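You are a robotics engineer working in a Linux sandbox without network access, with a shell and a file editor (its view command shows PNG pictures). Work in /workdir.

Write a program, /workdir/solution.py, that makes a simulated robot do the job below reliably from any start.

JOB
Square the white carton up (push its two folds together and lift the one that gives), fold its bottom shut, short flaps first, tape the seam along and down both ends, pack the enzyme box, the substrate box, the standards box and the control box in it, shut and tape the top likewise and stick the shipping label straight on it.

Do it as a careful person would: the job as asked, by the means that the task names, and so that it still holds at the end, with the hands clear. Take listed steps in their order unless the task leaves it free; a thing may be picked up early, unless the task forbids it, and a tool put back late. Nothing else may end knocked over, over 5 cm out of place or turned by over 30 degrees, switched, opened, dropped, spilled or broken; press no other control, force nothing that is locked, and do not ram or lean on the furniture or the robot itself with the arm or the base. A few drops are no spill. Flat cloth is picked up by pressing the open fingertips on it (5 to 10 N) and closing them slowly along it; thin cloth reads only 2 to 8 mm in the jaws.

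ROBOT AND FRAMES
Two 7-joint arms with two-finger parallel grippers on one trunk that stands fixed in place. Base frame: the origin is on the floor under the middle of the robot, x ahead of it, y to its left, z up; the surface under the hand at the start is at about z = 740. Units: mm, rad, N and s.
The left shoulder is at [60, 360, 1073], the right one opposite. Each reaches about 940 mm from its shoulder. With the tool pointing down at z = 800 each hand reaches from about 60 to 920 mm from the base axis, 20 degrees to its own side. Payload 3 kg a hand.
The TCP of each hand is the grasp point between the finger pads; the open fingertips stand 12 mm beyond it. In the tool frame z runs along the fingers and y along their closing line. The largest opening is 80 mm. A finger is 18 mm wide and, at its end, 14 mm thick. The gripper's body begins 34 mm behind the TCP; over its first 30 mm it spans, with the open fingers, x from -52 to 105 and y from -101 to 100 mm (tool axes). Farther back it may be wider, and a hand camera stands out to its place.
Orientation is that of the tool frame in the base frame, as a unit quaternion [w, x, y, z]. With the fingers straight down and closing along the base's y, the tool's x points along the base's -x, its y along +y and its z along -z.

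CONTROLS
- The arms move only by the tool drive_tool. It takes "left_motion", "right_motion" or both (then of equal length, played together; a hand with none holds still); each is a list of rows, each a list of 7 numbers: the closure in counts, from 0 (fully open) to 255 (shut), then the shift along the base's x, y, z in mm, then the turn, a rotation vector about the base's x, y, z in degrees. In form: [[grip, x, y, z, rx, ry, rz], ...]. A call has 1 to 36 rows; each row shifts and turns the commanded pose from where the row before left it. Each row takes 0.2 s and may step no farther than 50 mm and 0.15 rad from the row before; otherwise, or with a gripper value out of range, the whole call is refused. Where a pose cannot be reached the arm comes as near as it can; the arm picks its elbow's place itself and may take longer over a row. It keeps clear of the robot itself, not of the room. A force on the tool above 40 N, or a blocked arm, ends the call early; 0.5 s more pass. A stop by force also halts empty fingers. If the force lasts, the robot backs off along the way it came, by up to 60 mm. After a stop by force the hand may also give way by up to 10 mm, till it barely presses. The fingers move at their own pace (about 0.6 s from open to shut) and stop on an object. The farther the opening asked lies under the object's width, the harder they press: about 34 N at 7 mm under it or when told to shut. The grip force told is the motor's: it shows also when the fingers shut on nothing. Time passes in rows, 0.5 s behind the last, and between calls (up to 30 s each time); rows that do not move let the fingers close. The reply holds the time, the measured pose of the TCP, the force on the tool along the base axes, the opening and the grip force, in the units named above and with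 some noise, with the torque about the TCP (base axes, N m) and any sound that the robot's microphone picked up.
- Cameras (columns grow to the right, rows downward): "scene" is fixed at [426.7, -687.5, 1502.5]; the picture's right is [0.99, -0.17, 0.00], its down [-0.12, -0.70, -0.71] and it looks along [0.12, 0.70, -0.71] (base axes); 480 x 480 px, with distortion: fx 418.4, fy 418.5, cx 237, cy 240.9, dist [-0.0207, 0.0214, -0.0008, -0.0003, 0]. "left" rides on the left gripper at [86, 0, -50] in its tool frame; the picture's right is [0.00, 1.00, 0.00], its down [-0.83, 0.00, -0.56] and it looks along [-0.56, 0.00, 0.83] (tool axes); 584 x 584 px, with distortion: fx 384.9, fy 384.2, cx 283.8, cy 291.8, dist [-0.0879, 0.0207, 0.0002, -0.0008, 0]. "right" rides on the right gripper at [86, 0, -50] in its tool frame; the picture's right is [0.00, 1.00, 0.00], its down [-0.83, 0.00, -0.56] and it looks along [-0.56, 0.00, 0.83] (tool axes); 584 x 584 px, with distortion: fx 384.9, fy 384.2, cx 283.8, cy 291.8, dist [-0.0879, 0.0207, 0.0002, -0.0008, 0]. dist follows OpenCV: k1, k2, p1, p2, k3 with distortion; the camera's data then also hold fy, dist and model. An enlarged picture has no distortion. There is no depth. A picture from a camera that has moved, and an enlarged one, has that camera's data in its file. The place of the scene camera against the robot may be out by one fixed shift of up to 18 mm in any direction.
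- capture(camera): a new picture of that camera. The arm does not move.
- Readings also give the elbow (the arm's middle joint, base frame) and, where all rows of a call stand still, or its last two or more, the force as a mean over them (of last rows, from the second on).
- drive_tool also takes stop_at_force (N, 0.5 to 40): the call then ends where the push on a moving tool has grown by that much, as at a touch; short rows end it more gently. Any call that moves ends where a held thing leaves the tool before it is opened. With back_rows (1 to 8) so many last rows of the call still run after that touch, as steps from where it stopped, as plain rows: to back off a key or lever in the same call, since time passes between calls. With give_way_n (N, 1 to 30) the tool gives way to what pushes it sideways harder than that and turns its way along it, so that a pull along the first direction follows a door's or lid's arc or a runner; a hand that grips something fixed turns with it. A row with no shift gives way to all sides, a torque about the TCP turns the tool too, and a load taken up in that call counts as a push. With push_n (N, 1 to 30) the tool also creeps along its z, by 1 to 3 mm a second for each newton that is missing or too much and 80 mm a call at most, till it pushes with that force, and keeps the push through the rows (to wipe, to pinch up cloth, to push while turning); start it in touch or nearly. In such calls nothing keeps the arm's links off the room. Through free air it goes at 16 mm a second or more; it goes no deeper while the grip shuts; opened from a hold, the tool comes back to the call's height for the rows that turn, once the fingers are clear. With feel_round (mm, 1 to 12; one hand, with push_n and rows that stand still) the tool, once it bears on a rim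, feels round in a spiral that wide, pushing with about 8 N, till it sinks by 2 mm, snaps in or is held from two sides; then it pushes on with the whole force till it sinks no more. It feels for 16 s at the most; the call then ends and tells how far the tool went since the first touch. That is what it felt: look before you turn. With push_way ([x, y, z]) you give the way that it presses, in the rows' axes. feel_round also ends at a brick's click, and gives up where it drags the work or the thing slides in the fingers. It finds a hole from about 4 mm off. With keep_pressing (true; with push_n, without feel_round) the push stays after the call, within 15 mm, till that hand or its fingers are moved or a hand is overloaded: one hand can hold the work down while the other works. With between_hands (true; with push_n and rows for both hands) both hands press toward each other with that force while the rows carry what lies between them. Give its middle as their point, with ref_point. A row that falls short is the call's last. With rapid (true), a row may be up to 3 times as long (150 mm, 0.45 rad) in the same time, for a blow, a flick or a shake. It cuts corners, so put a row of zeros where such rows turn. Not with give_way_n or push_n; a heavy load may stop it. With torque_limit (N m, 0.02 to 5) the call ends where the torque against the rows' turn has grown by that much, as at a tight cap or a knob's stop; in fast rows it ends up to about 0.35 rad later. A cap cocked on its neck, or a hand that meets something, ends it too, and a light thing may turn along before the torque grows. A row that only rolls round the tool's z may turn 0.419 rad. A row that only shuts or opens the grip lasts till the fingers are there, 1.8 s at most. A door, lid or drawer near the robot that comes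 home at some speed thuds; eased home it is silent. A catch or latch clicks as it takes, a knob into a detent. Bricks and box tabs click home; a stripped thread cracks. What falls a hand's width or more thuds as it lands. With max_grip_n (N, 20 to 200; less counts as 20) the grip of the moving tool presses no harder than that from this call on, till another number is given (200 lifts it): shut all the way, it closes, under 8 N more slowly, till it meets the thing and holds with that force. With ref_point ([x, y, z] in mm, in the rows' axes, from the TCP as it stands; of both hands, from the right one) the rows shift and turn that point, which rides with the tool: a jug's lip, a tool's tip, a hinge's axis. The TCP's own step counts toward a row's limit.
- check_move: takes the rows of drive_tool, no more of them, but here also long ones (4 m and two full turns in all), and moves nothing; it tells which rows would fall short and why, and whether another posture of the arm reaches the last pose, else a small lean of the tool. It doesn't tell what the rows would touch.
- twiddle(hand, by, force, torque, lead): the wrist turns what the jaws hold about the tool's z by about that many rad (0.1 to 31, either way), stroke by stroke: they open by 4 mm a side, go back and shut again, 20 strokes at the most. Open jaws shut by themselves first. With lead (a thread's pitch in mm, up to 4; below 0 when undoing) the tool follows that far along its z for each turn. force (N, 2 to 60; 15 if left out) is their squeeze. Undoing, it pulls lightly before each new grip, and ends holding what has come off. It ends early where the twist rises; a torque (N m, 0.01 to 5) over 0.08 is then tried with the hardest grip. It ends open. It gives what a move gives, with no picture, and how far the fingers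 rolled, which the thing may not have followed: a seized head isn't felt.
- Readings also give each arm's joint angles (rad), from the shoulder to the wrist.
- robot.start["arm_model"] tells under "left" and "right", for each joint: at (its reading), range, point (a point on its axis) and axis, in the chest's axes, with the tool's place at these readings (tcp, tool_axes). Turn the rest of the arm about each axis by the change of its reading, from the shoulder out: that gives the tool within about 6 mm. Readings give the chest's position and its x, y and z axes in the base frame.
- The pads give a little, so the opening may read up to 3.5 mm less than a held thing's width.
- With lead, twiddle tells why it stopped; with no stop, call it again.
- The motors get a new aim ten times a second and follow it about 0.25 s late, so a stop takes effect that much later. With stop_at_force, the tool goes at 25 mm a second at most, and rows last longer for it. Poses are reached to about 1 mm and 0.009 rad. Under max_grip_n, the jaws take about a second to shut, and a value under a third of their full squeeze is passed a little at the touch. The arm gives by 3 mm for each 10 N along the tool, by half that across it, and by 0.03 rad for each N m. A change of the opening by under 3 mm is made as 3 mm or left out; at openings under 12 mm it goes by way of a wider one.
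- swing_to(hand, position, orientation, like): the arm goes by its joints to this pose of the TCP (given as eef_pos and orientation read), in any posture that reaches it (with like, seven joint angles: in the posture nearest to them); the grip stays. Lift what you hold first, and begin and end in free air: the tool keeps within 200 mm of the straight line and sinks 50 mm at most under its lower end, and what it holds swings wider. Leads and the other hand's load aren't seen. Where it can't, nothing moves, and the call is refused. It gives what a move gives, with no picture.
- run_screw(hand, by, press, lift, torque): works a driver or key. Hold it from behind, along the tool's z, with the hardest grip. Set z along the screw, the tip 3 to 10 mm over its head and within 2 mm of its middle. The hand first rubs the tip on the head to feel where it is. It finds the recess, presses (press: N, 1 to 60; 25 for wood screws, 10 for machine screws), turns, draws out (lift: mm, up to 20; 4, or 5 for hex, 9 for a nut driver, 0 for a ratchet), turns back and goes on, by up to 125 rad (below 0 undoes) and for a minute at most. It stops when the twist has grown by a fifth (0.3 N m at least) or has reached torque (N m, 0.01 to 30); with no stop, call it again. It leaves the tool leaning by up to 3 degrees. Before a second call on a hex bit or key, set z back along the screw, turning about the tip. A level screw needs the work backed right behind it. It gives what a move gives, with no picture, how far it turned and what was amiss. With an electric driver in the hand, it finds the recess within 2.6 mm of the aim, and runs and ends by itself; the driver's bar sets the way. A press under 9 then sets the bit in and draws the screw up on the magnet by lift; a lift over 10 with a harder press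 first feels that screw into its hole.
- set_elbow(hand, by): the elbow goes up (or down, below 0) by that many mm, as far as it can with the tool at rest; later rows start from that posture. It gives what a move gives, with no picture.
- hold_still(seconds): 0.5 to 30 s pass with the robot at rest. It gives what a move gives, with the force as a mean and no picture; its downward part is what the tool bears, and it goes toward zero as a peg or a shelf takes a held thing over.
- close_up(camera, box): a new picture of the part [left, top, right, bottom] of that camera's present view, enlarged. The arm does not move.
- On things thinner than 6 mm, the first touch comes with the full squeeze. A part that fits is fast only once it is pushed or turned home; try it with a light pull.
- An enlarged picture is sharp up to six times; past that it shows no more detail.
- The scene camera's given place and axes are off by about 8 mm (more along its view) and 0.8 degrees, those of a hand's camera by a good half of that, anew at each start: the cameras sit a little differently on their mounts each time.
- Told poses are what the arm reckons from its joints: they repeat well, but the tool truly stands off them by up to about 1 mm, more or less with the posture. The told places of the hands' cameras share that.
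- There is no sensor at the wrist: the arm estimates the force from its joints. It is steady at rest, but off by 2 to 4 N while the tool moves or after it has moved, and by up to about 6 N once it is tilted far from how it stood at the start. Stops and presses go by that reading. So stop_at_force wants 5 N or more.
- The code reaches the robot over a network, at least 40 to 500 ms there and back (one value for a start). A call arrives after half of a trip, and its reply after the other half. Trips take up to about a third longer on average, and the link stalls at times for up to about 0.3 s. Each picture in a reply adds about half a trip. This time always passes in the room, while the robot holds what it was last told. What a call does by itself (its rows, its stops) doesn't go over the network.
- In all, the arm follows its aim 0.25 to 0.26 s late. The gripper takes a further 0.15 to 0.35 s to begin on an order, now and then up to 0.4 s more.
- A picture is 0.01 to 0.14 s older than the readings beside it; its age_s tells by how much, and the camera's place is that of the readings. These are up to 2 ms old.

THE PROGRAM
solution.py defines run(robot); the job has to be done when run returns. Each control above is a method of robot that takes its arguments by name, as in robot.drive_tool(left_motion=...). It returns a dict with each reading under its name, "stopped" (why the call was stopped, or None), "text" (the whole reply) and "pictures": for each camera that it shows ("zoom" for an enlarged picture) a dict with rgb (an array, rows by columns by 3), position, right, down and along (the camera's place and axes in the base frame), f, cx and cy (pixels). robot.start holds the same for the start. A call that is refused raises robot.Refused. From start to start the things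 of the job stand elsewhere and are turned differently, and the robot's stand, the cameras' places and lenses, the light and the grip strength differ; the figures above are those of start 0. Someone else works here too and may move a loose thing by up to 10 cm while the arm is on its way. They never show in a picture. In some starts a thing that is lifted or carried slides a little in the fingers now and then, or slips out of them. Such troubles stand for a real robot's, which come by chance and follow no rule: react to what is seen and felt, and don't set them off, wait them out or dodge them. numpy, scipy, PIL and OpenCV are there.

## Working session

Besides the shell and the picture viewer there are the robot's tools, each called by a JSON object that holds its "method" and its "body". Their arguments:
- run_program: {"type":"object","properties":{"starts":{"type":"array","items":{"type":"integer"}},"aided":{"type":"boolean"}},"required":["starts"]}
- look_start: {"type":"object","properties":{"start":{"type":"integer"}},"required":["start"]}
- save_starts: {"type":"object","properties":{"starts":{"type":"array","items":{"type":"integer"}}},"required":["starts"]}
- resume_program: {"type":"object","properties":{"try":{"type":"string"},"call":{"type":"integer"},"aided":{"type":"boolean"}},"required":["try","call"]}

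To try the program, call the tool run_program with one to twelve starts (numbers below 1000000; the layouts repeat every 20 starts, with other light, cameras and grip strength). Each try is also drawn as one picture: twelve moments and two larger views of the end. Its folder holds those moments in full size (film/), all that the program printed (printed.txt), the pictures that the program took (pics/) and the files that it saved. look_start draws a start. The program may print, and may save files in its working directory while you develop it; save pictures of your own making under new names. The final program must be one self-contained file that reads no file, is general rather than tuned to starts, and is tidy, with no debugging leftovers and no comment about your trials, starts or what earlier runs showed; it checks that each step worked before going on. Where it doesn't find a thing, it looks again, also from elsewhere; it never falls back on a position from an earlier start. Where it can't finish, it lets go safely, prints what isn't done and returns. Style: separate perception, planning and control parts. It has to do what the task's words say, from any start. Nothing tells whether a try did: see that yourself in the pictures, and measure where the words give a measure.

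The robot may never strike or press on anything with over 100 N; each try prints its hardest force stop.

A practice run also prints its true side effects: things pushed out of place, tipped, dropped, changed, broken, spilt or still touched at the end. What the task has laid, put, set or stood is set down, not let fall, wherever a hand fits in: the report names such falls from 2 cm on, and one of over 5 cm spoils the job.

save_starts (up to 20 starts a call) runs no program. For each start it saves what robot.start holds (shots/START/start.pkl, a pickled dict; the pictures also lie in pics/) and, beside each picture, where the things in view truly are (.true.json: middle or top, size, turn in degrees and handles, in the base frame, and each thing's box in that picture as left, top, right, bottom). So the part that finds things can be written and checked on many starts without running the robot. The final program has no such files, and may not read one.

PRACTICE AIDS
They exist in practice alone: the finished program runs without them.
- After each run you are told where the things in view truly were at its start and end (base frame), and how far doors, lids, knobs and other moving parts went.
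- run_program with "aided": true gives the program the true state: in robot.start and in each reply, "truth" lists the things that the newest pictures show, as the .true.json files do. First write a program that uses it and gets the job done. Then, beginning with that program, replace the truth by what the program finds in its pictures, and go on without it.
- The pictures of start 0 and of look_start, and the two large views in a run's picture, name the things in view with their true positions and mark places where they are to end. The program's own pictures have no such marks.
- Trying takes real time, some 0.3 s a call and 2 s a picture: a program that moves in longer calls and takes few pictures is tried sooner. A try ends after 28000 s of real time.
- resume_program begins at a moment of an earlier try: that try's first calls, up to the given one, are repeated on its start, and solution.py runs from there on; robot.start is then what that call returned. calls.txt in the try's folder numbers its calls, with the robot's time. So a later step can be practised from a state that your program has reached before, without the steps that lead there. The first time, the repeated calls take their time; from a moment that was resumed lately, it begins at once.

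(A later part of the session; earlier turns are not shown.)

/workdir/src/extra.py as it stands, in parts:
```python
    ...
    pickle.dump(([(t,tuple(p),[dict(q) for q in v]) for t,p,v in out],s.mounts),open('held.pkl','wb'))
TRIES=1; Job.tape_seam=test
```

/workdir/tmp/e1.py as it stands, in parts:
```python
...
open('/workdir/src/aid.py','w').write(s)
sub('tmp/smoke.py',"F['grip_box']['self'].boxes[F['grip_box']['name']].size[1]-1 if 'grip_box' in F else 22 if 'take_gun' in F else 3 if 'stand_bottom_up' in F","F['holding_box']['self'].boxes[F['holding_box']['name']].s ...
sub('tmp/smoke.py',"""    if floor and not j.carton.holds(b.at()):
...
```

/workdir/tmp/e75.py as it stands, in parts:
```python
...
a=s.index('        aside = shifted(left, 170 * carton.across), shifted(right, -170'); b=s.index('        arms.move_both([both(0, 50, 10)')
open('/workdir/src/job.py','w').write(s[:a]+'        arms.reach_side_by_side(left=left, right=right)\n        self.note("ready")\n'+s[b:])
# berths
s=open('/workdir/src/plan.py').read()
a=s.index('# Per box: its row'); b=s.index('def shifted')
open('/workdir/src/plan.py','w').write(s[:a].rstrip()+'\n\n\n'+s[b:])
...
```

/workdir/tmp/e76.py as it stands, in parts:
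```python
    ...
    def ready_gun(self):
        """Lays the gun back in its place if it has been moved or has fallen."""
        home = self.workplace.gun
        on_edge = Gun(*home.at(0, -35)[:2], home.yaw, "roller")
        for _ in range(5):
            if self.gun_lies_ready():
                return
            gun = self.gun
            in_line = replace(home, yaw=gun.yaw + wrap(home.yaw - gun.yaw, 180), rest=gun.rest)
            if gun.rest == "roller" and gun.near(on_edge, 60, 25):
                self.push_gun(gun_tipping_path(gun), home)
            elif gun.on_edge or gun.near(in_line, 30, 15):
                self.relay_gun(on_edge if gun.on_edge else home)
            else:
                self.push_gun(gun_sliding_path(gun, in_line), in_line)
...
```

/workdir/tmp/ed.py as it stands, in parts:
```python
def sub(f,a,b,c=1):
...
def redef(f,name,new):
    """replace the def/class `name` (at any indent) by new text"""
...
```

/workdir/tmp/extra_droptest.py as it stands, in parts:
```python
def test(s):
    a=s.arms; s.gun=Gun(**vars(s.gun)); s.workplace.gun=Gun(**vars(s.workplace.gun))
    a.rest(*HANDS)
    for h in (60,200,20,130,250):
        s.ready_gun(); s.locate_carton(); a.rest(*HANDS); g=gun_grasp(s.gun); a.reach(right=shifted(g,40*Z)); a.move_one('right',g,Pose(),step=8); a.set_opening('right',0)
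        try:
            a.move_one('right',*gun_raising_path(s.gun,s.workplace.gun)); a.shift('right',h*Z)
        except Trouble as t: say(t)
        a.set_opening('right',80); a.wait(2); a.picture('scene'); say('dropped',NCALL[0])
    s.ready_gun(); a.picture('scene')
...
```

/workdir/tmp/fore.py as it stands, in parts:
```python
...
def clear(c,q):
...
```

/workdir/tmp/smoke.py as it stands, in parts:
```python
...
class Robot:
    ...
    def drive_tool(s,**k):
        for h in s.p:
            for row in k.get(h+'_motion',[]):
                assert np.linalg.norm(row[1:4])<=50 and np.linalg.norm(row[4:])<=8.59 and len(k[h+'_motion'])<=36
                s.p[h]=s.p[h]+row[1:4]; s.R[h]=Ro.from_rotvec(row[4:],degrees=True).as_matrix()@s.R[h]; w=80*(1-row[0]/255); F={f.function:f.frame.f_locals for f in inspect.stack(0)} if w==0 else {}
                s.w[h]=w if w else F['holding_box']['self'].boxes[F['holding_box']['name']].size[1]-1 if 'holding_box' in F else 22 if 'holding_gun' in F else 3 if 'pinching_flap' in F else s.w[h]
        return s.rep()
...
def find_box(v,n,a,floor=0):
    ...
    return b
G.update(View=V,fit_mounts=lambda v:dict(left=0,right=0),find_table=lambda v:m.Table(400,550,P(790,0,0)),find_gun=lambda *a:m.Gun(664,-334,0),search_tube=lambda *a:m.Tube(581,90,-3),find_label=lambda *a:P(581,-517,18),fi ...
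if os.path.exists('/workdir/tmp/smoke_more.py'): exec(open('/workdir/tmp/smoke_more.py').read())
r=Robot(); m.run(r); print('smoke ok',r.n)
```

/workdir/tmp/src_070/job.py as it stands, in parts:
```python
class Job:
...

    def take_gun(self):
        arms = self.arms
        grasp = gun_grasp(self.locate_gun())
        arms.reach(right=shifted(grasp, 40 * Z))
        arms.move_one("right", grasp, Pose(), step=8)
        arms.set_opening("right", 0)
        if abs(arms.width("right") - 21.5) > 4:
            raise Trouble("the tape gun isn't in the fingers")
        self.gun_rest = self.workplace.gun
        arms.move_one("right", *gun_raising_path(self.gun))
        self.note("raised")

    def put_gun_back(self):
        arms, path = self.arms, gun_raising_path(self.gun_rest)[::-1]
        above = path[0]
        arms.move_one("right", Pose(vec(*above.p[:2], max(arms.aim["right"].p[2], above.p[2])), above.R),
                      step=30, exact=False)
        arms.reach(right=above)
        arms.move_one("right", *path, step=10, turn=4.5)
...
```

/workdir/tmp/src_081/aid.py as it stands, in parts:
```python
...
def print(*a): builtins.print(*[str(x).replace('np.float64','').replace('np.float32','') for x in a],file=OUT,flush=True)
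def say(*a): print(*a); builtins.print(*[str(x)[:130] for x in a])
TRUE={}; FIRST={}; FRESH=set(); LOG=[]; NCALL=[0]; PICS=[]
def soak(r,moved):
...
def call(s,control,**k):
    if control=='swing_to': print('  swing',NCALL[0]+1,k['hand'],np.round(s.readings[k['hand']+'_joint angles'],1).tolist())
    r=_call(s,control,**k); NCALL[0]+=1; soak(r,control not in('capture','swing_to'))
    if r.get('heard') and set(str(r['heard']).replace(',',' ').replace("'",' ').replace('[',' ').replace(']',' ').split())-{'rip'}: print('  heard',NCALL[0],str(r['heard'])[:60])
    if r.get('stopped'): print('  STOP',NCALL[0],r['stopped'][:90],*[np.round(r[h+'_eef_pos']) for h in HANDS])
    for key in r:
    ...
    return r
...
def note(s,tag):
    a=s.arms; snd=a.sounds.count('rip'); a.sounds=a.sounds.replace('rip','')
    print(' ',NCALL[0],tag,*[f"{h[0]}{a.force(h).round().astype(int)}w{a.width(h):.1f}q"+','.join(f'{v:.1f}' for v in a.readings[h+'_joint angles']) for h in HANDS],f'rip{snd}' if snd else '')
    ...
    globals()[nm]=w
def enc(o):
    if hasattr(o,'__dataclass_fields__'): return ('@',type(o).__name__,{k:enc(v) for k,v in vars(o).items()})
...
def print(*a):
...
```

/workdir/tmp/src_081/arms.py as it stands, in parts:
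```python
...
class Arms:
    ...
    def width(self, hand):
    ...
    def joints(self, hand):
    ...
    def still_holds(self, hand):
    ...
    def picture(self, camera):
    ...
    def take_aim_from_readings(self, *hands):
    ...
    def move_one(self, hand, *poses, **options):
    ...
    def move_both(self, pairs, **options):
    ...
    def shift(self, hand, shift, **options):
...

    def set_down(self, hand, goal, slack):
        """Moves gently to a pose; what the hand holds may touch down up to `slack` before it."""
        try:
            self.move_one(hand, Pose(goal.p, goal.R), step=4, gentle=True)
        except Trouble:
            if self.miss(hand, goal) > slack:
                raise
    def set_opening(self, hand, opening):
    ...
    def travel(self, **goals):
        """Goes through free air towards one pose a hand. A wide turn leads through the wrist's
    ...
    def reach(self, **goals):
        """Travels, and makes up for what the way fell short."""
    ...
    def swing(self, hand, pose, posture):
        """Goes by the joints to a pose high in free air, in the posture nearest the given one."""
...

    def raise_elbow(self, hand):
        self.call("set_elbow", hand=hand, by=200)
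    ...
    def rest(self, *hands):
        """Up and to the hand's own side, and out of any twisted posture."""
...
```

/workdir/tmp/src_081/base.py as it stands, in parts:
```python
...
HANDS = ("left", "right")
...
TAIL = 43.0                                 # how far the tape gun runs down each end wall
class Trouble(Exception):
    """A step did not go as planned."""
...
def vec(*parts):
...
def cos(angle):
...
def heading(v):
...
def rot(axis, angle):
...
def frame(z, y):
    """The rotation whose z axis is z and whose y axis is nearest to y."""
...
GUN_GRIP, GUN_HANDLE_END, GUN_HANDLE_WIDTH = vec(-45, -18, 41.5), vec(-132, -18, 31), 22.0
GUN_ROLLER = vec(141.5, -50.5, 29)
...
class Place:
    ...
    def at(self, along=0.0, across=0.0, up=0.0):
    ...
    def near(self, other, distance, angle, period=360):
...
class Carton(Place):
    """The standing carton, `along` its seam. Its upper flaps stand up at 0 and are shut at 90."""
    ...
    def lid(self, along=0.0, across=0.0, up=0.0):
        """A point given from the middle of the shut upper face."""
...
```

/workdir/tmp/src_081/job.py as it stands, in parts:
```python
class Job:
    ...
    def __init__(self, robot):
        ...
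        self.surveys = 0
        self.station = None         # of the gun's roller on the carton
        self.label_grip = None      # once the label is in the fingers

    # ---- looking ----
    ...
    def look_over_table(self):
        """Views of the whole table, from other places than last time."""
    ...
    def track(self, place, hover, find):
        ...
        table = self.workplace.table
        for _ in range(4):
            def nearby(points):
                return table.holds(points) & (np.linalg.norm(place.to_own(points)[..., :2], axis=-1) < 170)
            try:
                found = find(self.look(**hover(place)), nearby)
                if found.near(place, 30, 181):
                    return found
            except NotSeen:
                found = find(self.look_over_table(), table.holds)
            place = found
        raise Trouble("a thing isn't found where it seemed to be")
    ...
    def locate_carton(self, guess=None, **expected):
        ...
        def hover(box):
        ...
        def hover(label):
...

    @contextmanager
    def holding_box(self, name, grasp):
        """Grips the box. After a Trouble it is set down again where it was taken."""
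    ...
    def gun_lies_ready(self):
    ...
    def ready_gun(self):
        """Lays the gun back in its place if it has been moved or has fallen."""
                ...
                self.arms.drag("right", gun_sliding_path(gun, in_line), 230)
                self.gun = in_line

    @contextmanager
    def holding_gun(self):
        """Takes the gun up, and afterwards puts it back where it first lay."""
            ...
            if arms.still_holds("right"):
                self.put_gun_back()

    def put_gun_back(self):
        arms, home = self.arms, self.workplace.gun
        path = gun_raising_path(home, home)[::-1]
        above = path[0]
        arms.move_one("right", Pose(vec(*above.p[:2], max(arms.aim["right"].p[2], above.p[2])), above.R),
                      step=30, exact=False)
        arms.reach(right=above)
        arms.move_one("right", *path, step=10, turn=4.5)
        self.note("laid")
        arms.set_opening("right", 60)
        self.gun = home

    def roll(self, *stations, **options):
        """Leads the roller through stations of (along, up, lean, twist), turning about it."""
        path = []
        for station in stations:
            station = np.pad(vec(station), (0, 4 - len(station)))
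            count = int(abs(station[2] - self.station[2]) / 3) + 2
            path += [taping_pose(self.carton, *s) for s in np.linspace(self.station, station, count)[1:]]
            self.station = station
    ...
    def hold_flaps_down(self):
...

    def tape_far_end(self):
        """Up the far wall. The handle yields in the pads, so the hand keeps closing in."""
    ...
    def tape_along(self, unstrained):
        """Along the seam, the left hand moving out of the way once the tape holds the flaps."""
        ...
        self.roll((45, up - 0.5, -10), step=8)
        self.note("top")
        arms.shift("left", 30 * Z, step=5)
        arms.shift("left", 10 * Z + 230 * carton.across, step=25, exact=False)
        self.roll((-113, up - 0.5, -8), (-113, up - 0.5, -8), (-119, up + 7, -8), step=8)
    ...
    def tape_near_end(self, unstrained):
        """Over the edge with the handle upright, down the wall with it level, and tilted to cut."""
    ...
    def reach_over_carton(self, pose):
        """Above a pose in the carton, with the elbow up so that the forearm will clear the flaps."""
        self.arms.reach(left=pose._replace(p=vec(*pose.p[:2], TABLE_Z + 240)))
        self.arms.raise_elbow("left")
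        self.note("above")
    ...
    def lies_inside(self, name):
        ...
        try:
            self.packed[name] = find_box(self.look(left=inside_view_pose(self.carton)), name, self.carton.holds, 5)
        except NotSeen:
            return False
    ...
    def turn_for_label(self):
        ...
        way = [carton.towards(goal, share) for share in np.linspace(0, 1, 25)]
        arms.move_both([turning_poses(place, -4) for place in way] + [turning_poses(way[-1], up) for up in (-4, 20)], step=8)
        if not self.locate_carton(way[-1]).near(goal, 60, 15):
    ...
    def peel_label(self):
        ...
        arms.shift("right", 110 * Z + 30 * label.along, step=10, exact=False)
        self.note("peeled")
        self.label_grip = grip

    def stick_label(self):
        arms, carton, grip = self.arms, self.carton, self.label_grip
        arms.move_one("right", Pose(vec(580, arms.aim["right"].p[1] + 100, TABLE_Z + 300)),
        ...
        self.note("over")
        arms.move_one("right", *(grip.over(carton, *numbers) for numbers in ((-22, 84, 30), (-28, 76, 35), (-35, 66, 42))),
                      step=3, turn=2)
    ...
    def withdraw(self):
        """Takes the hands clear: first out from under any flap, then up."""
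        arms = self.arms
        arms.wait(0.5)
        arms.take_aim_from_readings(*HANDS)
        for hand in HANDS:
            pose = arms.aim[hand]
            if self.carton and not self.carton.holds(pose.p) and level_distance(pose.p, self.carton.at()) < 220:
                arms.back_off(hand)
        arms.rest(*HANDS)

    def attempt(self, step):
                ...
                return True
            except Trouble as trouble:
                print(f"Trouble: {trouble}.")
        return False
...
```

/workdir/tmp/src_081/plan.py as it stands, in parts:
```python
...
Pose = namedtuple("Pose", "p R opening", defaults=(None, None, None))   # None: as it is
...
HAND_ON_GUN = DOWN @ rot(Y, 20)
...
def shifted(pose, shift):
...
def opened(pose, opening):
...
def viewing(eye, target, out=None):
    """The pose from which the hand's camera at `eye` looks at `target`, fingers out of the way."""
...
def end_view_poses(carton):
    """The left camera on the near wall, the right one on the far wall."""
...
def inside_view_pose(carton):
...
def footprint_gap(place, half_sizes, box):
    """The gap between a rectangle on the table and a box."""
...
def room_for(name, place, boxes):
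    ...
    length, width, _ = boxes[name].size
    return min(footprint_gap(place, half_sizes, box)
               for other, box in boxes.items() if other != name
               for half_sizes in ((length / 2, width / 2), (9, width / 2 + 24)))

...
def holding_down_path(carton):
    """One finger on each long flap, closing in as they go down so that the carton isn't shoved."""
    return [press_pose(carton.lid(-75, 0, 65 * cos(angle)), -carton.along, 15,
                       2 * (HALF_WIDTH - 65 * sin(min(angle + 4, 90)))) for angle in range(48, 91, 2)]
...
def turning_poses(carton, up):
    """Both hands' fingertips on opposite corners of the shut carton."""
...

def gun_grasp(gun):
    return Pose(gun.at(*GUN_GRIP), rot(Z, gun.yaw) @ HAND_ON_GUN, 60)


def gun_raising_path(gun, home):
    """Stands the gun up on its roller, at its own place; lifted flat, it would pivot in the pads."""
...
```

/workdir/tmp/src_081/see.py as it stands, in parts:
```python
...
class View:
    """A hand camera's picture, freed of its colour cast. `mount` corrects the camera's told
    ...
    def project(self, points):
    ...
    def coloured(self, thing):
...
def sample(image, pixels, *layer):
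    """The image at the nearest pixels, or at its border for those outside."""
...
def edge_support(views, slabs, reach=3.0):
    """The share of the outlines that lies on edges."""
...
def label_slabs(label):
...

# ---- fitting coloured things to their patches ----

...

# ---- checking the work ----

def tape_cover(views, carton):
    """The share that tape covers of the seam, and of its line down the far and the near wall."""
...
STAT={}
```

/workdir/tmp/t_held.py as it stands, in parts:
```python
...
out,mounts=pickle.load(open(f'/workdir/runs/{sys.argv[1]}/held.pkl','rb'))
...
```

```bash
cd /workdir && python3 - <<'E'
exec(open('tmp/ed.py').read())
# --- gun grasp rolled, hold measured
redef('plan','gun_grasp','''
def gun_grasp(gun):
    """The hand is rolled a little, so that its right end passes over a label feeder beside the gun."""
    return Pose(gun.at(*GUN_GRIP), rot(Z, gun.yaw) @ rot(X, -7) @ HAND_ON_GUN, 60)
''')
sub('plan','''    path = []
    for share in np.linspace(0, 1, 31):
        R = Rotation.from_rotvec(spin * share)''','''    path = [opened(gun_grasp(gun), 0)]
    for share in np.linspace(0.1, 1, 28):
        R = Rotation.from_rotvec(spin * share)''')
redef('plan','taping_pose','''
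def taping_pose(carton, slip, along, up, lean=0.0, twist=0.0):
    """The gun's roller over the seam, its upright handle leaning towards the robot. `slip` tells
    how far to the left and up the roller has got by the gun's pivoting and sliding in the pads."""
    def leant(angle):
        return rot(carton.across, -angle) @ frame(-carton.across, carton.along)

    to_roller = GUN_ROLLER - GUN_GRIP - slip[1] * X
    return Pose(carton.lid(along, 0, up) - leant(lean) @ to_roller,
                leant(lean + twist) @ rot(Y, -heading((to_roller[0], slip[0]))) @ HAND_ON_GUN)
''')
sub('plan','carton.lid(-75, 0, 65 * cos(angle)), -carton.along, 15,','carton.lid(-75, 0, 65 * cos(angle)), -carton.along, 22,')
sub('plan','''    """One finger on each long flap, closing in as they go down so that the carton isn't shoved."""''','''    """One finger on each long flap, closing in as they go down so that the carton isn't shoved.
    The hand leans so that its camera sees over the far edge."""''')
sub('plan','''    return min(footprint_gap(place, half_sizes, box)
               for other, box in boxes.items() if other != name
               for half_sizes in ((length / 2, width / 2), (9, width / 2 + 24)))''','''    return min((footprint_gap(place, half_sizes, box)
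                for other, box in boxes.items() if other != name
                for half_sizes in ((length / 2, width / 2), (9, width / 2 + 24))), default=np.inf)''')
redef('plan','inside_view_pose','''
def inside_view_poses(carton):
    """Two, since glare may hide a box's colour in one."""
    return [viewing(carton.at(*eye), carton.at(), carton.across) for eye in ((-20, 65, 390), (40, -25, 390))]
''')
sub('see','''# ---- checking the work ----
''','''def roller_offset(view, roller, across):
    """How far to the left of and above its expected place the gun's roller is; nought if it isn't seen."""
    grid = np.moveaxis(np.mgrid[-70:71, -45:36], 0, -1)
    tape = sample(view.coloured("tape"), view.project(roller + grid @ vec(across, Z))).astype(np.float32)
    # Its lower half, with a margin beside and under it that has another colour.
    inside = np.pad(np.ones((49, 15), np.float32), ((7, 7), (6, 0)))
    score = cv2.matchTemplate(tape, inside / inside.sum() - (1 - inside) / (1 - inside).sum(), cv2.TM_CCORR)
    STAT['support'] = score.max()
    return (grid[np.unravel_index(score.argmax(), score.shape)] + (31, 18)) * (score.max() > 0.5)


# ---- checking the work ----
''')
sub('job','''        self.station = None         # of the gun's roller on the carton
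''','''        self.station = None         # of the gun's roller on the carton
        self.gun_slip = None        # while the gun is in the fingers
''')
sub('job','''    @contextmanager
    def holding_gun(self):''','''    def holding_gun(self):''')
redef('job','holding_gun','''
    def take_gun(self):
        arms = self.arms
        if not self.gun_lies_ready():
            raise Trouble("the tape gun doesn't lie ready")
        grasp = gun_grasp(self.gun)
        arms.reach(right=shifted(grasp, 40 * Z))
        arms.move_one("right", shifted(grasp, 12 * Z), step=10)
        arms.set_down("right", grasp, 4)
        arms.set_opening("right", 0)
        if abs(arms.width("right") - 1 - GUN_HANDLE_WIDTH) > 4:
            arms.set_opening("right", grasp.opening)
            raise Trouble("the tape gun isn't in the fingers")
        self.gun_slip = np.zeros(2)
        self.note("gripped")
        arms.move_one("right", *gun_raising_path(self.gun, self.workplace.gun))
        self.note("raised")
''')
redef('job','put_gun_back','''
    def put_gun_back(self):
        """Lays it where it first lay."""
        arms, home = self.arms, self.workplace.gun
        above, *path, lying = gun_raising_path(home, home)[::-1]
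        arms.move_one("right", Pose(vec(*above.p[:2], max(arms.aim["right"].p[2], above.p[2])), above.R),
                      step=30, exact=False)
        arms.reach(right=above)
        try:
            arms.move_one("right", *path, step=10, turn=4.5)
            arms.set_down("right", lying, 25, turn=2)
        finally:
            self.note("laid")
            self.gun, self.gun_slip = home, None
            arms.set_opening("right", 60)
''')
sub('job','taping_pose(self.carton, *s)','taping_pose(self.carton, self.gun_slip, *s)')
redef('job','tape_far_end','''
    def aim_roller(self):
        """Shows the roller to the left camera behind the far edge and brings it in line with the seam."""
        arms, carton = self.arms, self.carton
        self.station = vec(155, 24, 0, 0)
        behind = taping_pose(carton, self.gun_slip, *self.station)
        arms.move_one("right", Pose(vec(behind.p[0] - 60, arms.aim["right"].p[1], behind.p[2] + 30)), step=30, exact=False)
        for _ in range(3):
            arms.reach(right=taping_pose(carton, self.gun_slip, *self.station))
            offset = roller_offset(self.view("left"), carton.lid(155, 0, 24), carton.across)
            if abs(offset).max() < 4:
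                return
            self.gun_slip += offset
        raise Trouble("the roller doesn't come in line with the seam")

    def check_rips(self, least):
        """The tape is heard to rip off the roll for each length that is laid."""
        if self.arms.sounds.count("rip") < least:
            raise Trouble("the tape doesn't stick")

    def tape_far_end(self):
        """Up the far wall. The handle yields in the pads, so the hand keeps closing in."""
        self.arms.sounds = ""
        self.roll((142, -TAIL), step=20)
        self.note("free")
        self.roll((124, -TAIL), (118, -4), step=3)
        self.note("up")
        self.check_rips(2)
        self.roll((118, 17), step=3)
        self.note("edge")
''')
sub('job','''        self.note("top")
''','''        self.note("top")
        self.check_rips(5)
''')
redef('job','tape_seam','''
    def seam_is_taped(self):
        carton = self.carton
        if min(carton.left, carton.right) < 70:
            return False
        return min(tape_cover(self.look(**end_view_poses(carton)), carton)) > 0.85

    def tape_seam(self):
        arms = self.arms
        if self.retrying:
            taped = self.seam_is_taped()
            arms.rest(*HANDS)
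            self.ready_gun()
            if taped:
                self.carton = replace(self.carton, left=90, right=90)
                return
        self.hold_flaps_down()
        self.take_gun()
        unstrained = arms.width("right")
        self.aim_roller()
        self.tape_far_end()
        self.tape_along(unstrained)
        self.tape_near_end(unstrained)
        arms.shift("left", 20 * Z, step=5)
        arms.shift("left", 40 * Z + 200 * self.carton.across, exact=False)
        self.roll((-175, 60, 30), step=30, exact=False)
        self.put_gun_back()
        if not self.gun_lies_ready():
            raise Trouble("the tape gun doesn't lie in its place")
        self.locate_carton(left=90, right=90)
        if not self.seam_is_taped():
            raise Trouble("the tape doesn't cover the seam and both ends")
''')
sub('job','''                self.gun = in_line
''','''                self.gun = in_line
        raise Trouble("the tape gun doesn't come to lie in its place")
''')
sub('job','''        for _ in range(4):
            if self.gun_lies_ready():''','''        for _ in range(5):
            if self.gun_lies_ready():''')
redef('job','look','''
    def view(self, hand):
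        return View(self.arms.picture(hand), self.mounts[hand])

    def look(self, **poses):
        self.arms.travel(**poses)
        return [self.view(hand) for hand in poses]
''')
sub('job','''                found = find(self.look(**hover(place)), nearby)
                if found.near(place, 30, 181):
                    return found
            except NotSeen:
                found = find(self.look_over_table(), table.holds)
''','''                found = find(self.look(**hover(place)), nearby)
            except NotSeen:
                found = find(self.look_over_table(), table.holds)
            if found.near(place, 30, 181):
                return found
''')
sub('job','''        try:
            self.packed[name] = find_box(self.look(left=inside_view_pose(self.carton)), name, self.carton.holds, 5)''','''        views = [view for pose in inside_view_poses(self.carton) for view in self.look(left=pose)]
        try:
            self.packed[name] = find_box(views, name, self.carton.holds, 5)''')
sub('job','''        arms.take_aim_from_readings(*HANDS)
        for hand in HANDS:
            pose = arms.aim[hand]''','''        arms.take_aim_from_readings(*HANDS)
        if self.gun_slip is not None and arms.still_holds("right"):
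            arms.move_one("right", Pose(vec(*arms.aim["right"].p[:2], self.carton.lid(up=250)[2])), step=15, exact=False)
            self.put_gun_back()
        self.gun_slip = None
        for hand in HANDS:
            pose = arms.aim[hand]''')
sub('job','"""Takes the hands clear: first out from under any flap, then up."""','"""Puts the gun down and takes the hands clear: first out from under any flap, then up."""')
sub('arms','def set_down(self, hand, goal, slack):','def set_down(self, hand, goal, slack, **options):')
sub('arms','step=4, gentle=True)','step=4, gentle=True, **options)')
# --- elbow for packing
redef('arms','raise_elbow','''
    def raise_left_elbow(self):
        """Up and a little inwards. The hand has to be high."""
        self.call("set_elbow", hand="left", by=200)
        outwards = self.joints("left")[2] + 0.35
        if abs(outwards) > 0.3:
            self.swing("left", self.aim["left"], self.joints("left") + outwards * vec(0.9, 0, -1, 0, 0.3, 0, 0))
''')
sub('job','''TABLE_Z + 240)))
        self.arms.raise_elbow("left")''','''TABLE_Z + 255)))
        self.arms.raise_left_elbow()''')
# --- label
sub('job','''        arms.move_both([turning_poses(place, -4) for place in way]''','''        arms.move_both([turning_poses(carton, 5)], step=10)
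        arms.move_both([turning_poses(carton, -4)], step=1.5)
        self.note("turning")
        arms.move_both([turning_poses(place, -4) for place in way]''')
sub('job','(-35, 66, 42)','(-34, 63, 42)')
sub('job','''        self.note("peeled")
        self.label_grip = grip
''','''        self.note("peeled")
        if label_lies_at([self.view("right")], label):
            raise Trouble("the label is still on the feeder")
        self.label_grip = grip
''')
sub('see','''# ---- fitting coloured things''','''def label_lies_at(views, label):
    with suppress(NotSeen):
        STAT['support'] = edge_support(views, label_slabs(label), 6)
        return edge_support(views, label_slabs(label), 6) > 0.7
    return False


# ---- fitting coloured things''')
sub('job','''            except Trouble as trouble:
                print(f"Trouble: {trouble}.")''','''            except (Trouble, ValueError, cv2.error) as trouble:
                print(f"Trouble: {trouble}.")''')
# dev
sub('aid',"snd=a.sounds.count('rip'); a.sounds=a.sounds.replace('rip','')","snd=RIPS[0]; RIPS[0]=0")
sub('aid',"NCALL=[0];","NCALL=[0]; RIPS=[0];")
sub('aid',"NCALL[0]+=1;","NCALL[0]+=1; RIPS[0]+=str(r.get('heard')).count('rip');")
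sub('aid',"def enc(o):","""for nm in('roller_offset','label_lies_at'):
    def w(*a,_f=globals()[nm],_n=nm): STAT.clear(); o=_f(*a); (say if np.abs(o).max()>7 or _n[0]=='r' and STAT['support']<.6 else print)(' ',_n,NCALL[0],o,'s%.2f'%STAT.get('support',0),TRUE.get('blue tape gun',{}).get('tilt')); return o
    globals()[nm]=w
def enc(o):""")
sub('tmp/smoke.py',"'holding_gun' in F","'take_gun' in F")
sub('tmp/smoke.py',"print_cover=lambda *a:1)","print_cover=lambda *a:1,roller_offset=lambda *a:np.zeros(2),label_lies_at=lambda *a:False)")
E
cat >> tmp/t_held.py <<'E'
c=Carton(519.2,56.9,-.4,187.)
print(roller_offset(View(out[2][2][0],mounts['left']),c.lid(118,0,17),c.across),STAT)
E
python3 tmp/t_held.py 083_start30; ./b && python3 tmp/smoke.py && grep -c . /tmp/smoke/log.txt && grep -E "AGAIN|FAIL" /tmp/smoke/log.txt
```

```text
[ 9 -2] {'support': np.float32(0.83061224)}
smoke ok 550
643
```

{"method": "run_program", "body": {"starts": [30,31,34,35,36,37], "aided": true}}

```text
start 30: the program ran to its end; ended at 1510 s after 546 calls; force stops 0; side effects: none; picture: runs/084_start30/film.png
truly, at the start (base frame, mm): white carton middle [598.0, 99.0, 742.0], turned -123.0 degrees; enzyme box middle [416.0, 235.0, 758.0], turned -26.0 degrees; white carton inside top [561.0, 123.0, 828.0], turned -123.0 degrees; substrate box middle [618.0, 332.0, 759.0], turned 88.0 degrees; standards box middle [431.0, 455.0, 757.0], turned 113.0 degrees; control box middle [763.0, 226.0, 756.0], turned -139.0 degrees; shipping label middle [659.0, -445.0, 815.0], turned -92.0 degrees; white carton back wall middle [505.0, -43.0, 752.0], turned to 178.0 degrees (shut 90.0, open 0.0); white carton back bottom flap middle [427.0, 8.0, 752.0], turned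 to 0.0 degrees (shut 90.0, open 0.0); white carton back top flap middle [583.0, -95.0, 752.0], turned to 0.0 degrees (shut 90.0, open 0.0); white carton front bottom flap middle [520.0, 150.0, 742.0], turned to 0.0 degrees (shut 90.0, open 0.0); white carton left wall middle [618.0, 128.0, 749.0], turned to 2.0 degrees (shut 90.0, open 0.0); white carton front top flap middle [677.0, 47.0, 742.0], turned to 0.0 degrees (shut 90.0, open 0.0); white carton left bottom flap middle [542.0, 177.0, 749.0], turned to 0.0 degrees (shut 90.0, open 0.0); white carton left top flap middle [693.0, 79.0, 749.0], turned to 0.0 degrees (shut 90.0, open 0.0); blue tape gun middle [606.0, -280.0, 769.0], turned -8.0 degrees
truly, at the end (base frame, mm): white carton middle [514.0, 157.0, 792.0], turned -1.0 degrees; shipping label middle [518.0, 114.0, 845.0], turned -89.0 degrees; label feeder middle [685.0, -446.0, 777.0], turned -92.0 degrees; blue tape gun middle [607.0, -286.0, 769.0], turned -9.0 degrees; white carton front top flap middle [514.0, 114.0, 843.0], turned to 90.2 degrees (shut 90.0, open 0.0); white carton left top flap middle [438.0, 73.0, 839.0], turned to 90.0 degrees (shut 90.0, open 0.0)
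truly, parts that move: white carton back wall turns from 90 (shut) to 0 (open) degrees: 178 at the start, 45 to 178 on the way, 92.2 at the end; white carton back bottom flap turns from 90 (shut) to 0 (open) degrees: 0 at the start, -86.2 to 90.3 on the way, 90 at the end; white carton back top flap turns from 90 (shut) to 0 (open) degrees: 0 at the start, -86.5 to 90.3 on the way, 90.1 at the end; white carton front bottom flap turns from 90 (shut) to 0 (open) degrees: 0 at the start, -86.8 to 90.3 on the way, 90 at the end; white carton left wall turns from 90 (shut) to 0 (open) degrees: 2 at the start, 2 to 135 on the way, 87.8 at the end; white carton front top flap turns from 90 (shut) to 0 (open) degrees: 0 at the start, -86.5 to 90.3 on the way, 90.2 at the end; white carton left bottom flap turns from 90 (shut) to 0 (open) degrees: 0 at the start, 0 to 150.7 on the way, 89.7 at the end; white carton left top flap turns from 90 (shut) to 0 (open) degrees: 0 at the start, -36.2 to 120.5 on the way, 90 at the end
  roller_offset 158 [12  3] s0.89 94
  roller_offset 454 [10  3] s0.87 94
label [  0.7  42.4 105. ] 1.6 [844.0, 845.0]

start 31: the program ran to its end; ended at 1553 s after 618 calls; force stops 0; side effects: none; picture: runs/084_start31/film.png
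truly, at the start (base frame, mm): white carton middle [497.0, 91.0, 742.0], turned -73.0 degrees; enzyme box middle [717.0, 404.0, 758.0], turned -110.0 degrees; white carton inside top [454.0, 77.0, 828.0], turned -73.0 degrees; substrate box middle [519.0, 288.0, 759.0], turned -109.0 degrees; standards box middle [783.0, 32.0, 757.0], turned 63.0 degrees; control box middle [619.0, 346.0, 756.0], turned -110.0 degrees; shipping label middle [518.0, -415.0, 815.0], turned -84.0 degrees; white carton back top flap middle [637.0, -44.0, 752.0], turned to 0.0 degrees (shut 90.0, open 0.0); white carton left top flap middle [572.0, 151.0, 749.0], turned to 0.0 degrees (shut 90.0, open 0.0); blue tape gun middle [554.0, -255.0, 769.0], turned -1.0 degrees; white carton back wall middle [547.0, -72.0, 752.0], turned to 178.0 degrees (shut 90.0, open 0.0); white carton front top flap middle [587.0, 118.0, 742.0], turned to 0.0 degrees (shut 90.0, open 0.0); white carton left wall middle [487.0, 124.0, 749.0], turned to 2.0 degrees (shut 90.0, open 0.0); leaflet middle [948.0, 21.0, 873.0], turned -87.0 degrees; white carton right bottom flap middle [472.0, -132.0, 745.0], turned to -0.0 degrees (shut 90.0, open 0.0); white carton back bottom flap middle [458.0, -99.0, 752.0], turned to 0.0 degrees (shut 90.0, open 0.0)
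truly, at the end (base frame, mm): white carton middle [433.0, 74.0, 792.0], turned 78.0 degrees; shipping label middle [478.0, 71.0, 845.0], turned -13.0 degrees; label feeder middle [544.0, -412.0, 777.0], turned -84.0 degrees; blue tape gun middle [557.0, -260.0, 769.0], turned -2.0 degrees; white carton right top flap middle [537.0, 136.0, 838.0], turned to 91.4 degrees (shut 90.0, open 0.0); white carton right wall middle [545.0, 178.0, 792.0], turned to 87.8 degrees (shut 90.0, open 0.0); white carton front top flap middle [475.0, 65.0, 843.0], turned to 90.3 degrees (shut 90.0, open 0.0)
truly, parts that move: white carton back top flap turns from 90 (shut) to 0 (open) degrees: 0 at the start, -86.6 to 90.3 on the way, 90.1 at the end; white carton left top flap turns from 90 (shut) to 0 (open) degrees: 0 at the start, -36.6 to 121.2 on the way, 90 at the end; white carton back wall turns from 90 (shut) to 0 (open) degrees: 178 at the start, 45 to 178 on the way, 92.2 at the end; white carton front top flap turns from 90 (shut) to 0 (open) degrees: 0 at the start, -85.7 to 90.3 on the way, 90.3 at the end; white carton left wall turns from 90 (shut) to 0 (open) degrees: 2 at the start, 2 to 135 on the way, 87.8 at the end; white carton right bottom flap turns from 90 (shut) to 0 (open) degrees: -0 at the start, -0 to 150.8 on the way, 89.7 at the end; white carton back bottom flap turns from 90 (shut) to 0 (open) degrees: 0 at the start, -86 to 90.3 on the way, 90 at the end; white carton left bottom flap turns from 90 (shut) to 0 (open) degrees: 0 at the start, 0 to 152 on the way, 89.7 at the end
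AGAIN park 36 the control box isn't in the fingers.
  roller_offset 201 [18  1] s0.88 95
  roller_offset 512 [13  0] s0.89 94
label [  4.1  42.9 105. ] -0.7 [844.0, 845.0]

start 34: the program ran to its end; ended at 1619 s after 790 calls; force stops 1, the hardest at 40 N; side effects: ship label is still touched; picture: runs/084_start34/film.png
truly, at the start (base frame, mm): white carton middle [550.0, 170.0, 742.0], turned -90.0 degrees; enzyme box middle [482.0, 365.0, 758.0], turned 105.0 degrees; white carton inside top [505.0, 170.0, 828.0], turned -90.0 degrees; substrate box middle [726.0, 345.0, 759.0], turned -146.0 degrees; standards box middle [548.0, 518.0, 757.0], turned -81.0 degrees; control box middle [696.0, 509.0, 756.0], turned 125.0 degrees; shipping label middle [575.0, -370.0, 815.0], turned -90.0 degrees; white carton back top flap middle [644.0, 0.0, 752.0], turned to 0.0 degrees (shut 90.0, open 0.0); white carton back wall middle [550.0, 0.0, 752.0], turned to 178.0 degrees (shut 90.0, open 0.0); white carton right top flap middle [640.0, -35.0, 745.0], turned to -0.0 degrees (shut 90.0, open 0.0); white carton right wall middle [550.0, -35.0, 745.0], turned to 2.0 degrees (shut 90.0, open 0.0); blue tape gun middle [559.0, -215.0, 769.0], turned 0.0 degrees; white carton back bottom flap middle [456.0, 0.0, 752.0], turned to 0.0 degrees (shut 90.0, open 0.0); white carton right bottom flap middle [460.0, -35.0, 745.0], turned to -0.0 degrees (shut 90.0, open 0.0); white carton left bottom flap middle [460.0, 205.0, 749.0], turned to 0.0 degrees (shut 90.0, open 0.0); white carton left wall middle [550.0, 205.0, 749.0], turned to 2.0 degrees (shut 90.0, open 0.0)
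truly, at the end (base frame, mm): white carton middle [519.0, 154.0, 792.0], turned -1.0 degrees; shipping label middle [486.0, -390.0, 1021.0], turned -90.0 degrees; label feeder middle [601.0, -370.0, 777.0], turned -90.0 degrees; blue tape gun middle [560.0, -220.0, 769.0], turned -1.0 degrees; white carton front top flap middle [518.0, 111.0, 843.0], turned to 90.3 degrees (shut 90.0, open 0.0); white carton left top flap middle [441.0, 71.0, 839.0], turned to 90.0 degrees (shut 90.0, open 0.0)
truly, parts that move: white carton back top flap turns from 90 (shut) to 0 (open) degrees: 0 at the start, -86 to 90.3 on the way, 90.3 at the end; white carton back wall turns from 90 (shut) to 0 (open) degrees: 178 at the start, 45 to 178 on the way, 92.2 at the end; white carton right top flap turns from 90 (shut) to 0 (open) degrees: -0 at the start, -0.3 to 150.6 on the way, 90.2 at the end; white carton right wall turns from 90 (shut) to 0 (open) degrees: 2 at the start, 2 to 135 on the way, 87.8 at the end; white carton back bottom flap turns from 90 (shut) to 0 (open) degrees: 0 at the start, -86.6 to 90.3 on the way, 90 at the end; white carton right bottom flap turns from 90 (shut) to 0 (open) degrees: -0 at the start, -0 to 150 on the way, 89.7 at the end; white carton left bottom flap turns from 90 (shut) to 0 (open) degrees: 0 at the start, 0 to 152.8 on the way, 89.7 at the end; white carton left wall turns from 90 (shut) to 0 (open) degrees: 2 at the start, 2 to 135 on the way, 87.8 at the end
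  roller_offset 158 [18  3] s0.87 95
AGAIN tape1 162 the roller doesn't come in line with the seam.
  roller_offset 204 [18  2] s0.90 95
  tape_cover 253 [0.82, 1.0, 1.0]
AGAIN tape1 253 the tape doesn't cover the seam and both ends.
  tape_cover 266 [0.84, 1.0, 1.0]
  roller_offset 291 [16  2] s0.89 95
  tape_cover 340 [0.84, 1.0, 1.0]
AGAIN tape1 340 the tape doesn't cover the seam and both ends.
  tape_cover 353 [0.85, 1.0, 1.0]
  roller_offset 604 [19  3] s0.88 95
  tape_cover 652 [0.87, 1.0, 1.0]
AGAIN peel 662 row 4 (right hand): force at 40 N
AGAIN peel 695 the label isn't to be seen.
AGAIN peel 725 the label isn't to be seen.
AGAIN peel 759 the label isn't to be seen.
AGAIN peel 789 the label isn't to be seen.
FAILED peel

start 35: the program ran to its end; ended at 1578 s after 673 calls; force stops 1, the hardest at 40 N; side effects: ship label is still touched; picture: runs/084_start35/film.png
truly, at the start (base frame, mm): white carton middle [500.0, 70.0, 742.0], turned -90.0 degrees; enzyme box middle [364.0, 362.0, 758.0], turned -82.0 degrees; white carton inside top [455.0, 70.0, 828.0], turned -90.0 degrees; substrate box middle [729.0, 388.0, 759.0], turned -176.0 degrees; standards box middle [570.0, 240.0, 757.0], turned -164.0 degrees; control box middle [688.0, 179.0, 756.0], turned 35.0 degrees; shipping label middle [525.0, -470.0, 815.0], turned -90.0 degrees; white carton back wall middle [500.0, -100.0, 752.0], turned to 178.0 degrees (shut 90.0, open 0.0); white carton back bottom flap middle [406.0, -100.0, 752.0], turned to 0.0 degrees (shut 90.0, open 0.0); white carton right wall middle [500.0, -135.0, 745.0], turned to 2.0 degrees (shut 90.0, open 0.0); white carton right bottom flap middle [410.0, -135.0, 745.0], turned to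 -0.0 degrees (shut 90.0, open 0.0); white carton back top flap middle [594.0, -100.0, 752.0], turned to 0.0 degrees (shut 90.0, open 0.0); white carton right top flap middle [590.0, -135.0, 745.0], turned to -0.0 degrees (shut 90.0, open 0.0); white carton front bottom flap middle [406.0, 70.0, 742.0], turned to 0.0 degrees (shut 90.0, open 0.0); white carton left wall middle [500.0, 105.0, 749.0], turned to 2.0 degrees (shut 90.0, open 0.0); white carton left bottom flap middle [410.0, 105.0, 749.0], turned to 0.0 degrees (shut 90.0, open 0.0)
truly, at the end (base frame, mm): white carton middle [436.0, 80.0, 792.0], turned 78.0 degrees; shipping label middle [493.0, -470.0, 1029.0], turned 0.0 degrees; label feeder middle [551.0, -470.0, 777.0], turned -90.0 degrees; blue tape gun middle [510.0, -319.0, 769.0], turned 0.0 degrees; white carton right top flap middle [537.0, 139.0, 838.0], turned to 91.2 degrees (shut 90.0, open 0.0); white carton right wall middle [546.0, 182.0, 792.0], turned to 89.9 degrees (shut 90.0, open 0.0); white carton front top flap middle [478.0, 71.0, 843.0], turned to 90.3 degrees (shut 90.0, open 0.0)
truly, parts that move: white carton back wall turns from 90 (shut) to 0 (open) degrees: 178 at the start, 45 to 178 on the way, 90.1 at the end; white carton back bottom flap turns from 90 (shut) to 0 (open) degrees: 0 at the start, -86.7 to 90.4 on the way, 90 at the end; white carton right wall turns from 90 (shut) to 0 (open) degrees: 2 at the start, 2 to 135 on the way, 89.9 at the end; white carton right bottom flap turns from 90 (shut) to 0 (open) degrees: -0 at the start, -0 to 152.1 on the way, 89.7 at the end; white carton back top flap turns from 90 (shut) to 0 (open) degrees: 0 at the start, -87.6 to 90.3 on the way, 90.2 at the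 end; white carton right top flap turns from 90 (shut) to 0 (open) degrees: -0 at the start, -0.1 to 151.9 on the way, 91.2 at the end; white carton front bottom flap turns from 90 (shut) to 0 (open) degrees: 0 at the start, -85.4 to 90.4 on the way, 90 at the end; white carton left wall turns from 90 (shut) to 0 (open) degrees: 2 at the start, 2 to 135 on the way, 89.9 at the end
AGAIN park 24 row 2 (left hand): the force on the tool changed by as much as was asked
  roller_offset 175 [15  1] s0.87 94
  roller_offset 476 [13  0] s0.88 94
AGAIN peel 551 row 4 (right hand): force at 40 N
AGAIN peel 581 the label isn't to be seen.
AGAIN peel 611 the label isn't to be seen.
AGAIN peel 642 the label isn't to be seen.
AGAIN peel 672 the label isn't to be seen.
FAILED peel

start 36: the program ran to its end; ended at 1360 s after 572 calls; force stops 0; side effects: none; picture: runs/084_start36/film.png
truly, at the start (base frame, mm): white carton middle [461.0, 32.0, 742.0], turned -72.0 degrees; enzyme box middle [596.0, 233.0, 758.0], turned -70.0 degrees; white carton inside top [418.0, 18.0, 828.0], turned -72.0 degrees; substrate box middle [706.0, 419.0, 759.0], turned 120.0 degrees; standards box middle [699.0, 258.0, 757.0], turned 46.0 degrees; control box middle [442.0, 305.0, 756.0], turned -153.0 degrees; shipping label middle [415.0, -490.0, 815.0], turned -124.0 degrees; white carton back top flap middle [603.0, -101.0, 752.0], turned to 0.0 degrees (shut 90.0, open 0.0); blue tape gun middle [610.0, -289.0, 769.0], turned 1.0 degrees; white carton back wall middle [513.0, -130.0, 752.0], turned to 178.0 degrees (shut 90.0, open 0.0); leaflet middle [893.0, -68.0, 873.0], turned -94.0 degrees; white carton back bottom flap middle [424.0, -159.0, 752.0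], turned to 0.0 degrees (shut 90.0, open 0.0); white carton front top flap middle [550.0, 61.0, 742.0], turned to 0.0 degrees (shut 90.0, open 0.0); white carton left top flap middle [536.0, 93.0, 749.0], turned to 0.0 degrees (shut 90.0, open 0.0); white carton left wall middle [450.0, 65.0, 749.0], turned to 2.0 degrees (shut 90.0, open 0.0); white carton front bottom flap middle [372.0, 3.0, 742.0], turned to 0.0 degrees (shut 90.0, open 0.0)
truly, at the end (base frame, mm): white carton middle [515.0, 150.0, 792.0], turned -1.0 degrees; shipping label middle [522.0, 105.0, 845.0], turned -90.0 degrees; label feeder middle [437.0, -504.0, 777.0], turned -124.0 degrees; blue tape gun middle [613.0, -294.0, 769.0], turned 0.0 degrees; white carton front top flap middle [514.0, 107.0, 843.0], turned to 90.2 degrees (shut 90.0, open 0.0); white carton left top flap middle [437.0, 66.0, 839.0], turned to 90.0 degrees (shut 90.0, open 0.0)
truly, parts that move: white carton back top flap turns from 90 (shut) to 0 (open) degrees: 0 at the start, -86 to 90.3 on the way, 90 at the end; white carton back wall turns from 90 (shut) to 0 (open) degrees: 178 at the start, 45 to 178 on the way, 91.8 at the end; white carton back bottom flap turns from 90 (shut) to 0 (open) degrees: 0 at the start, -85.5 to 90.3 on the way, 90 at the end; white carton front top flap turns from 90 (shut) to 0 (open) degrees: 0 at the start, -87.5 to 90.3 on the way, 90.2 at the end; white carton left top flap turns from 90 (shut) to 0 (open) degrees: 0 at the start, -36.1 to 120.4 on the way, 90 at the end; white carton left wall turns from 90 (shut) to 0 (open) degrees: 2 at the start, 2 to 135 on the way, 88.2 at the end; white carton front bottom flap turns from 90 (shut) to 0 (open) degrees: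 0 at the start, -85.8 to 90.3 on the way, 90 at the end; white carton right wall turns from 90 (shut) to 0 (open) degrees: 2 at the start, 2 to 135 on the way, 88.2 at the end
label [  6.8  42.9 105. ] 1.2 [844.0, 845.0]

start 37: the program ran to its end; ended at 1466 s after 617 calls; force stops 0; side effects: none; picture: runs/084_start37/film.png
truly, at the start (base frame, mm): white carton middle [576.0, 72.0, 742.0], turned -106.0 degrees; enzyme box middle [745.0, 268.0, 758.0], turned 99.0 degrees; white carton inside top [534.0, 85.0, 828.0], turned -106.0 degrees; substrate box middle [609.0, 460.0, 759.0], turned 34.0 degrees; standards box middle [744.0, 433.0, 757.0], turned -77.0 degrees; control box middle [664.0, 315.0, 756.0], turned 9.0 degrees; shipping label middle [527.0, -496.0, 815.0], turned -91.0 degrees; white carton back top flap middle [618.0, -117.0, 752.0], turned to 0.0 degrees (shut 90.0, open 0.0); white carton right top flap middle [605.0, -150.0, 745.0], turned to -0.0 degrees (shut 90.0, open 0.0); white carton back wall middle [528.0, -91.0, 752.0], turned to 178.0 degrees (shut 90.0, open 0.0); white carton right wall middle [518.0, -124.0, 745.0], turned to 2.0 degrees (shut 90.0, open 0.0); blue tape gun middle [622.0, -318.0, 769.0], turned -3.0 degrees; white carton left bottom flap middle [500.0, 131.0, 749.0], turned to 0.0 degrees (shut 90.0, open 0.0); white carton right bottom flap middle [432.0, -99.0, 745.0], turned to -0.0 degrees (shut 90.0, open 0.0); white carton back bottom flap middle [438.0, -64.0, 752.0], turned to 0.0 degrees (shut 90.0, open 0.0); white carton left wall middle [586.0, 106.0, 749.0], turned to 2.0 degrees (shut 90.0, open 0.0)
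truly, at the end (base frame, mm): white carton middle [452.0, 75.0, 792.0], turned 79.0 degrees; shipping label middle [497.0, 72.0, 845.0], turned -12.0 degrees; label feeder middle [553.0, -496.0, 777.0], turned -91.0 degrees; blue tape gun middle [623.0, -322.0, 769.0], turned -4.0 degrees; white carton right top flap middle [555.0, 137.0, 839.0], turned to 90.1 degrees (shut 90.0, open 0.0); white carton right wall middle [562.0, 179.0, 792.0], turned to 88.4 degrees (shut 90.0, open 0.0); white carton front top flap middle [495.0, 66.0, 843.0], turned to 90.2 degrees (shut 90.0, open 0.0)
truly, parts that move: white carton back top flap turns from 90 (shut) to 0 (open) degrees: 0 at the start, -86.1 to 90.3 on the way, 90 at the end; white carton right top flap turns from 90 (shut) to 0 (open) degrees: -0 at the start, -0.1 to 150.2 on the way, 90.1 at the end; white carton back wall turns from 90 (shut) to 0 (open) degrees: 178 at the start, 45 to 178 on the way, 91.6 at the end; white carton right wall turns from 90 (shut) to 0 (open) degrees: 2 at the start, 2 to 135 on the way, 88.4 at the end; white carton left bottom flap turns from 90 (shut) to 0 (open) degrees: 0 at the start, 0 to 152 on the way, 89.8 at the end; white carton right bottom flap turns from 90 (shut) to 0 (open) degrees: -0 at the start, -0 to 149.5 on the way, 89.7 at the end; white carton back bottom flap turns from 90 (shut) to 0 (open) degrees: 0 at the start, -86 to 90.3 on the way, 90 at the end; white carton left wall turns from 90 (shut) to 0 (open) degrees: 2 at the start, 2 to 135 on the way, 88.4 at the end
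  off 160 tape1 find_carton {'x': -4.1}
AGAIN tape1 169 row 7 (right hand): the held thing left the tool
  off 449 control find_box {'yaw': -12.5, 'h': -28.0}
label [  4.3  42.  105. ] -0.4 [844.0, 845.0]
```

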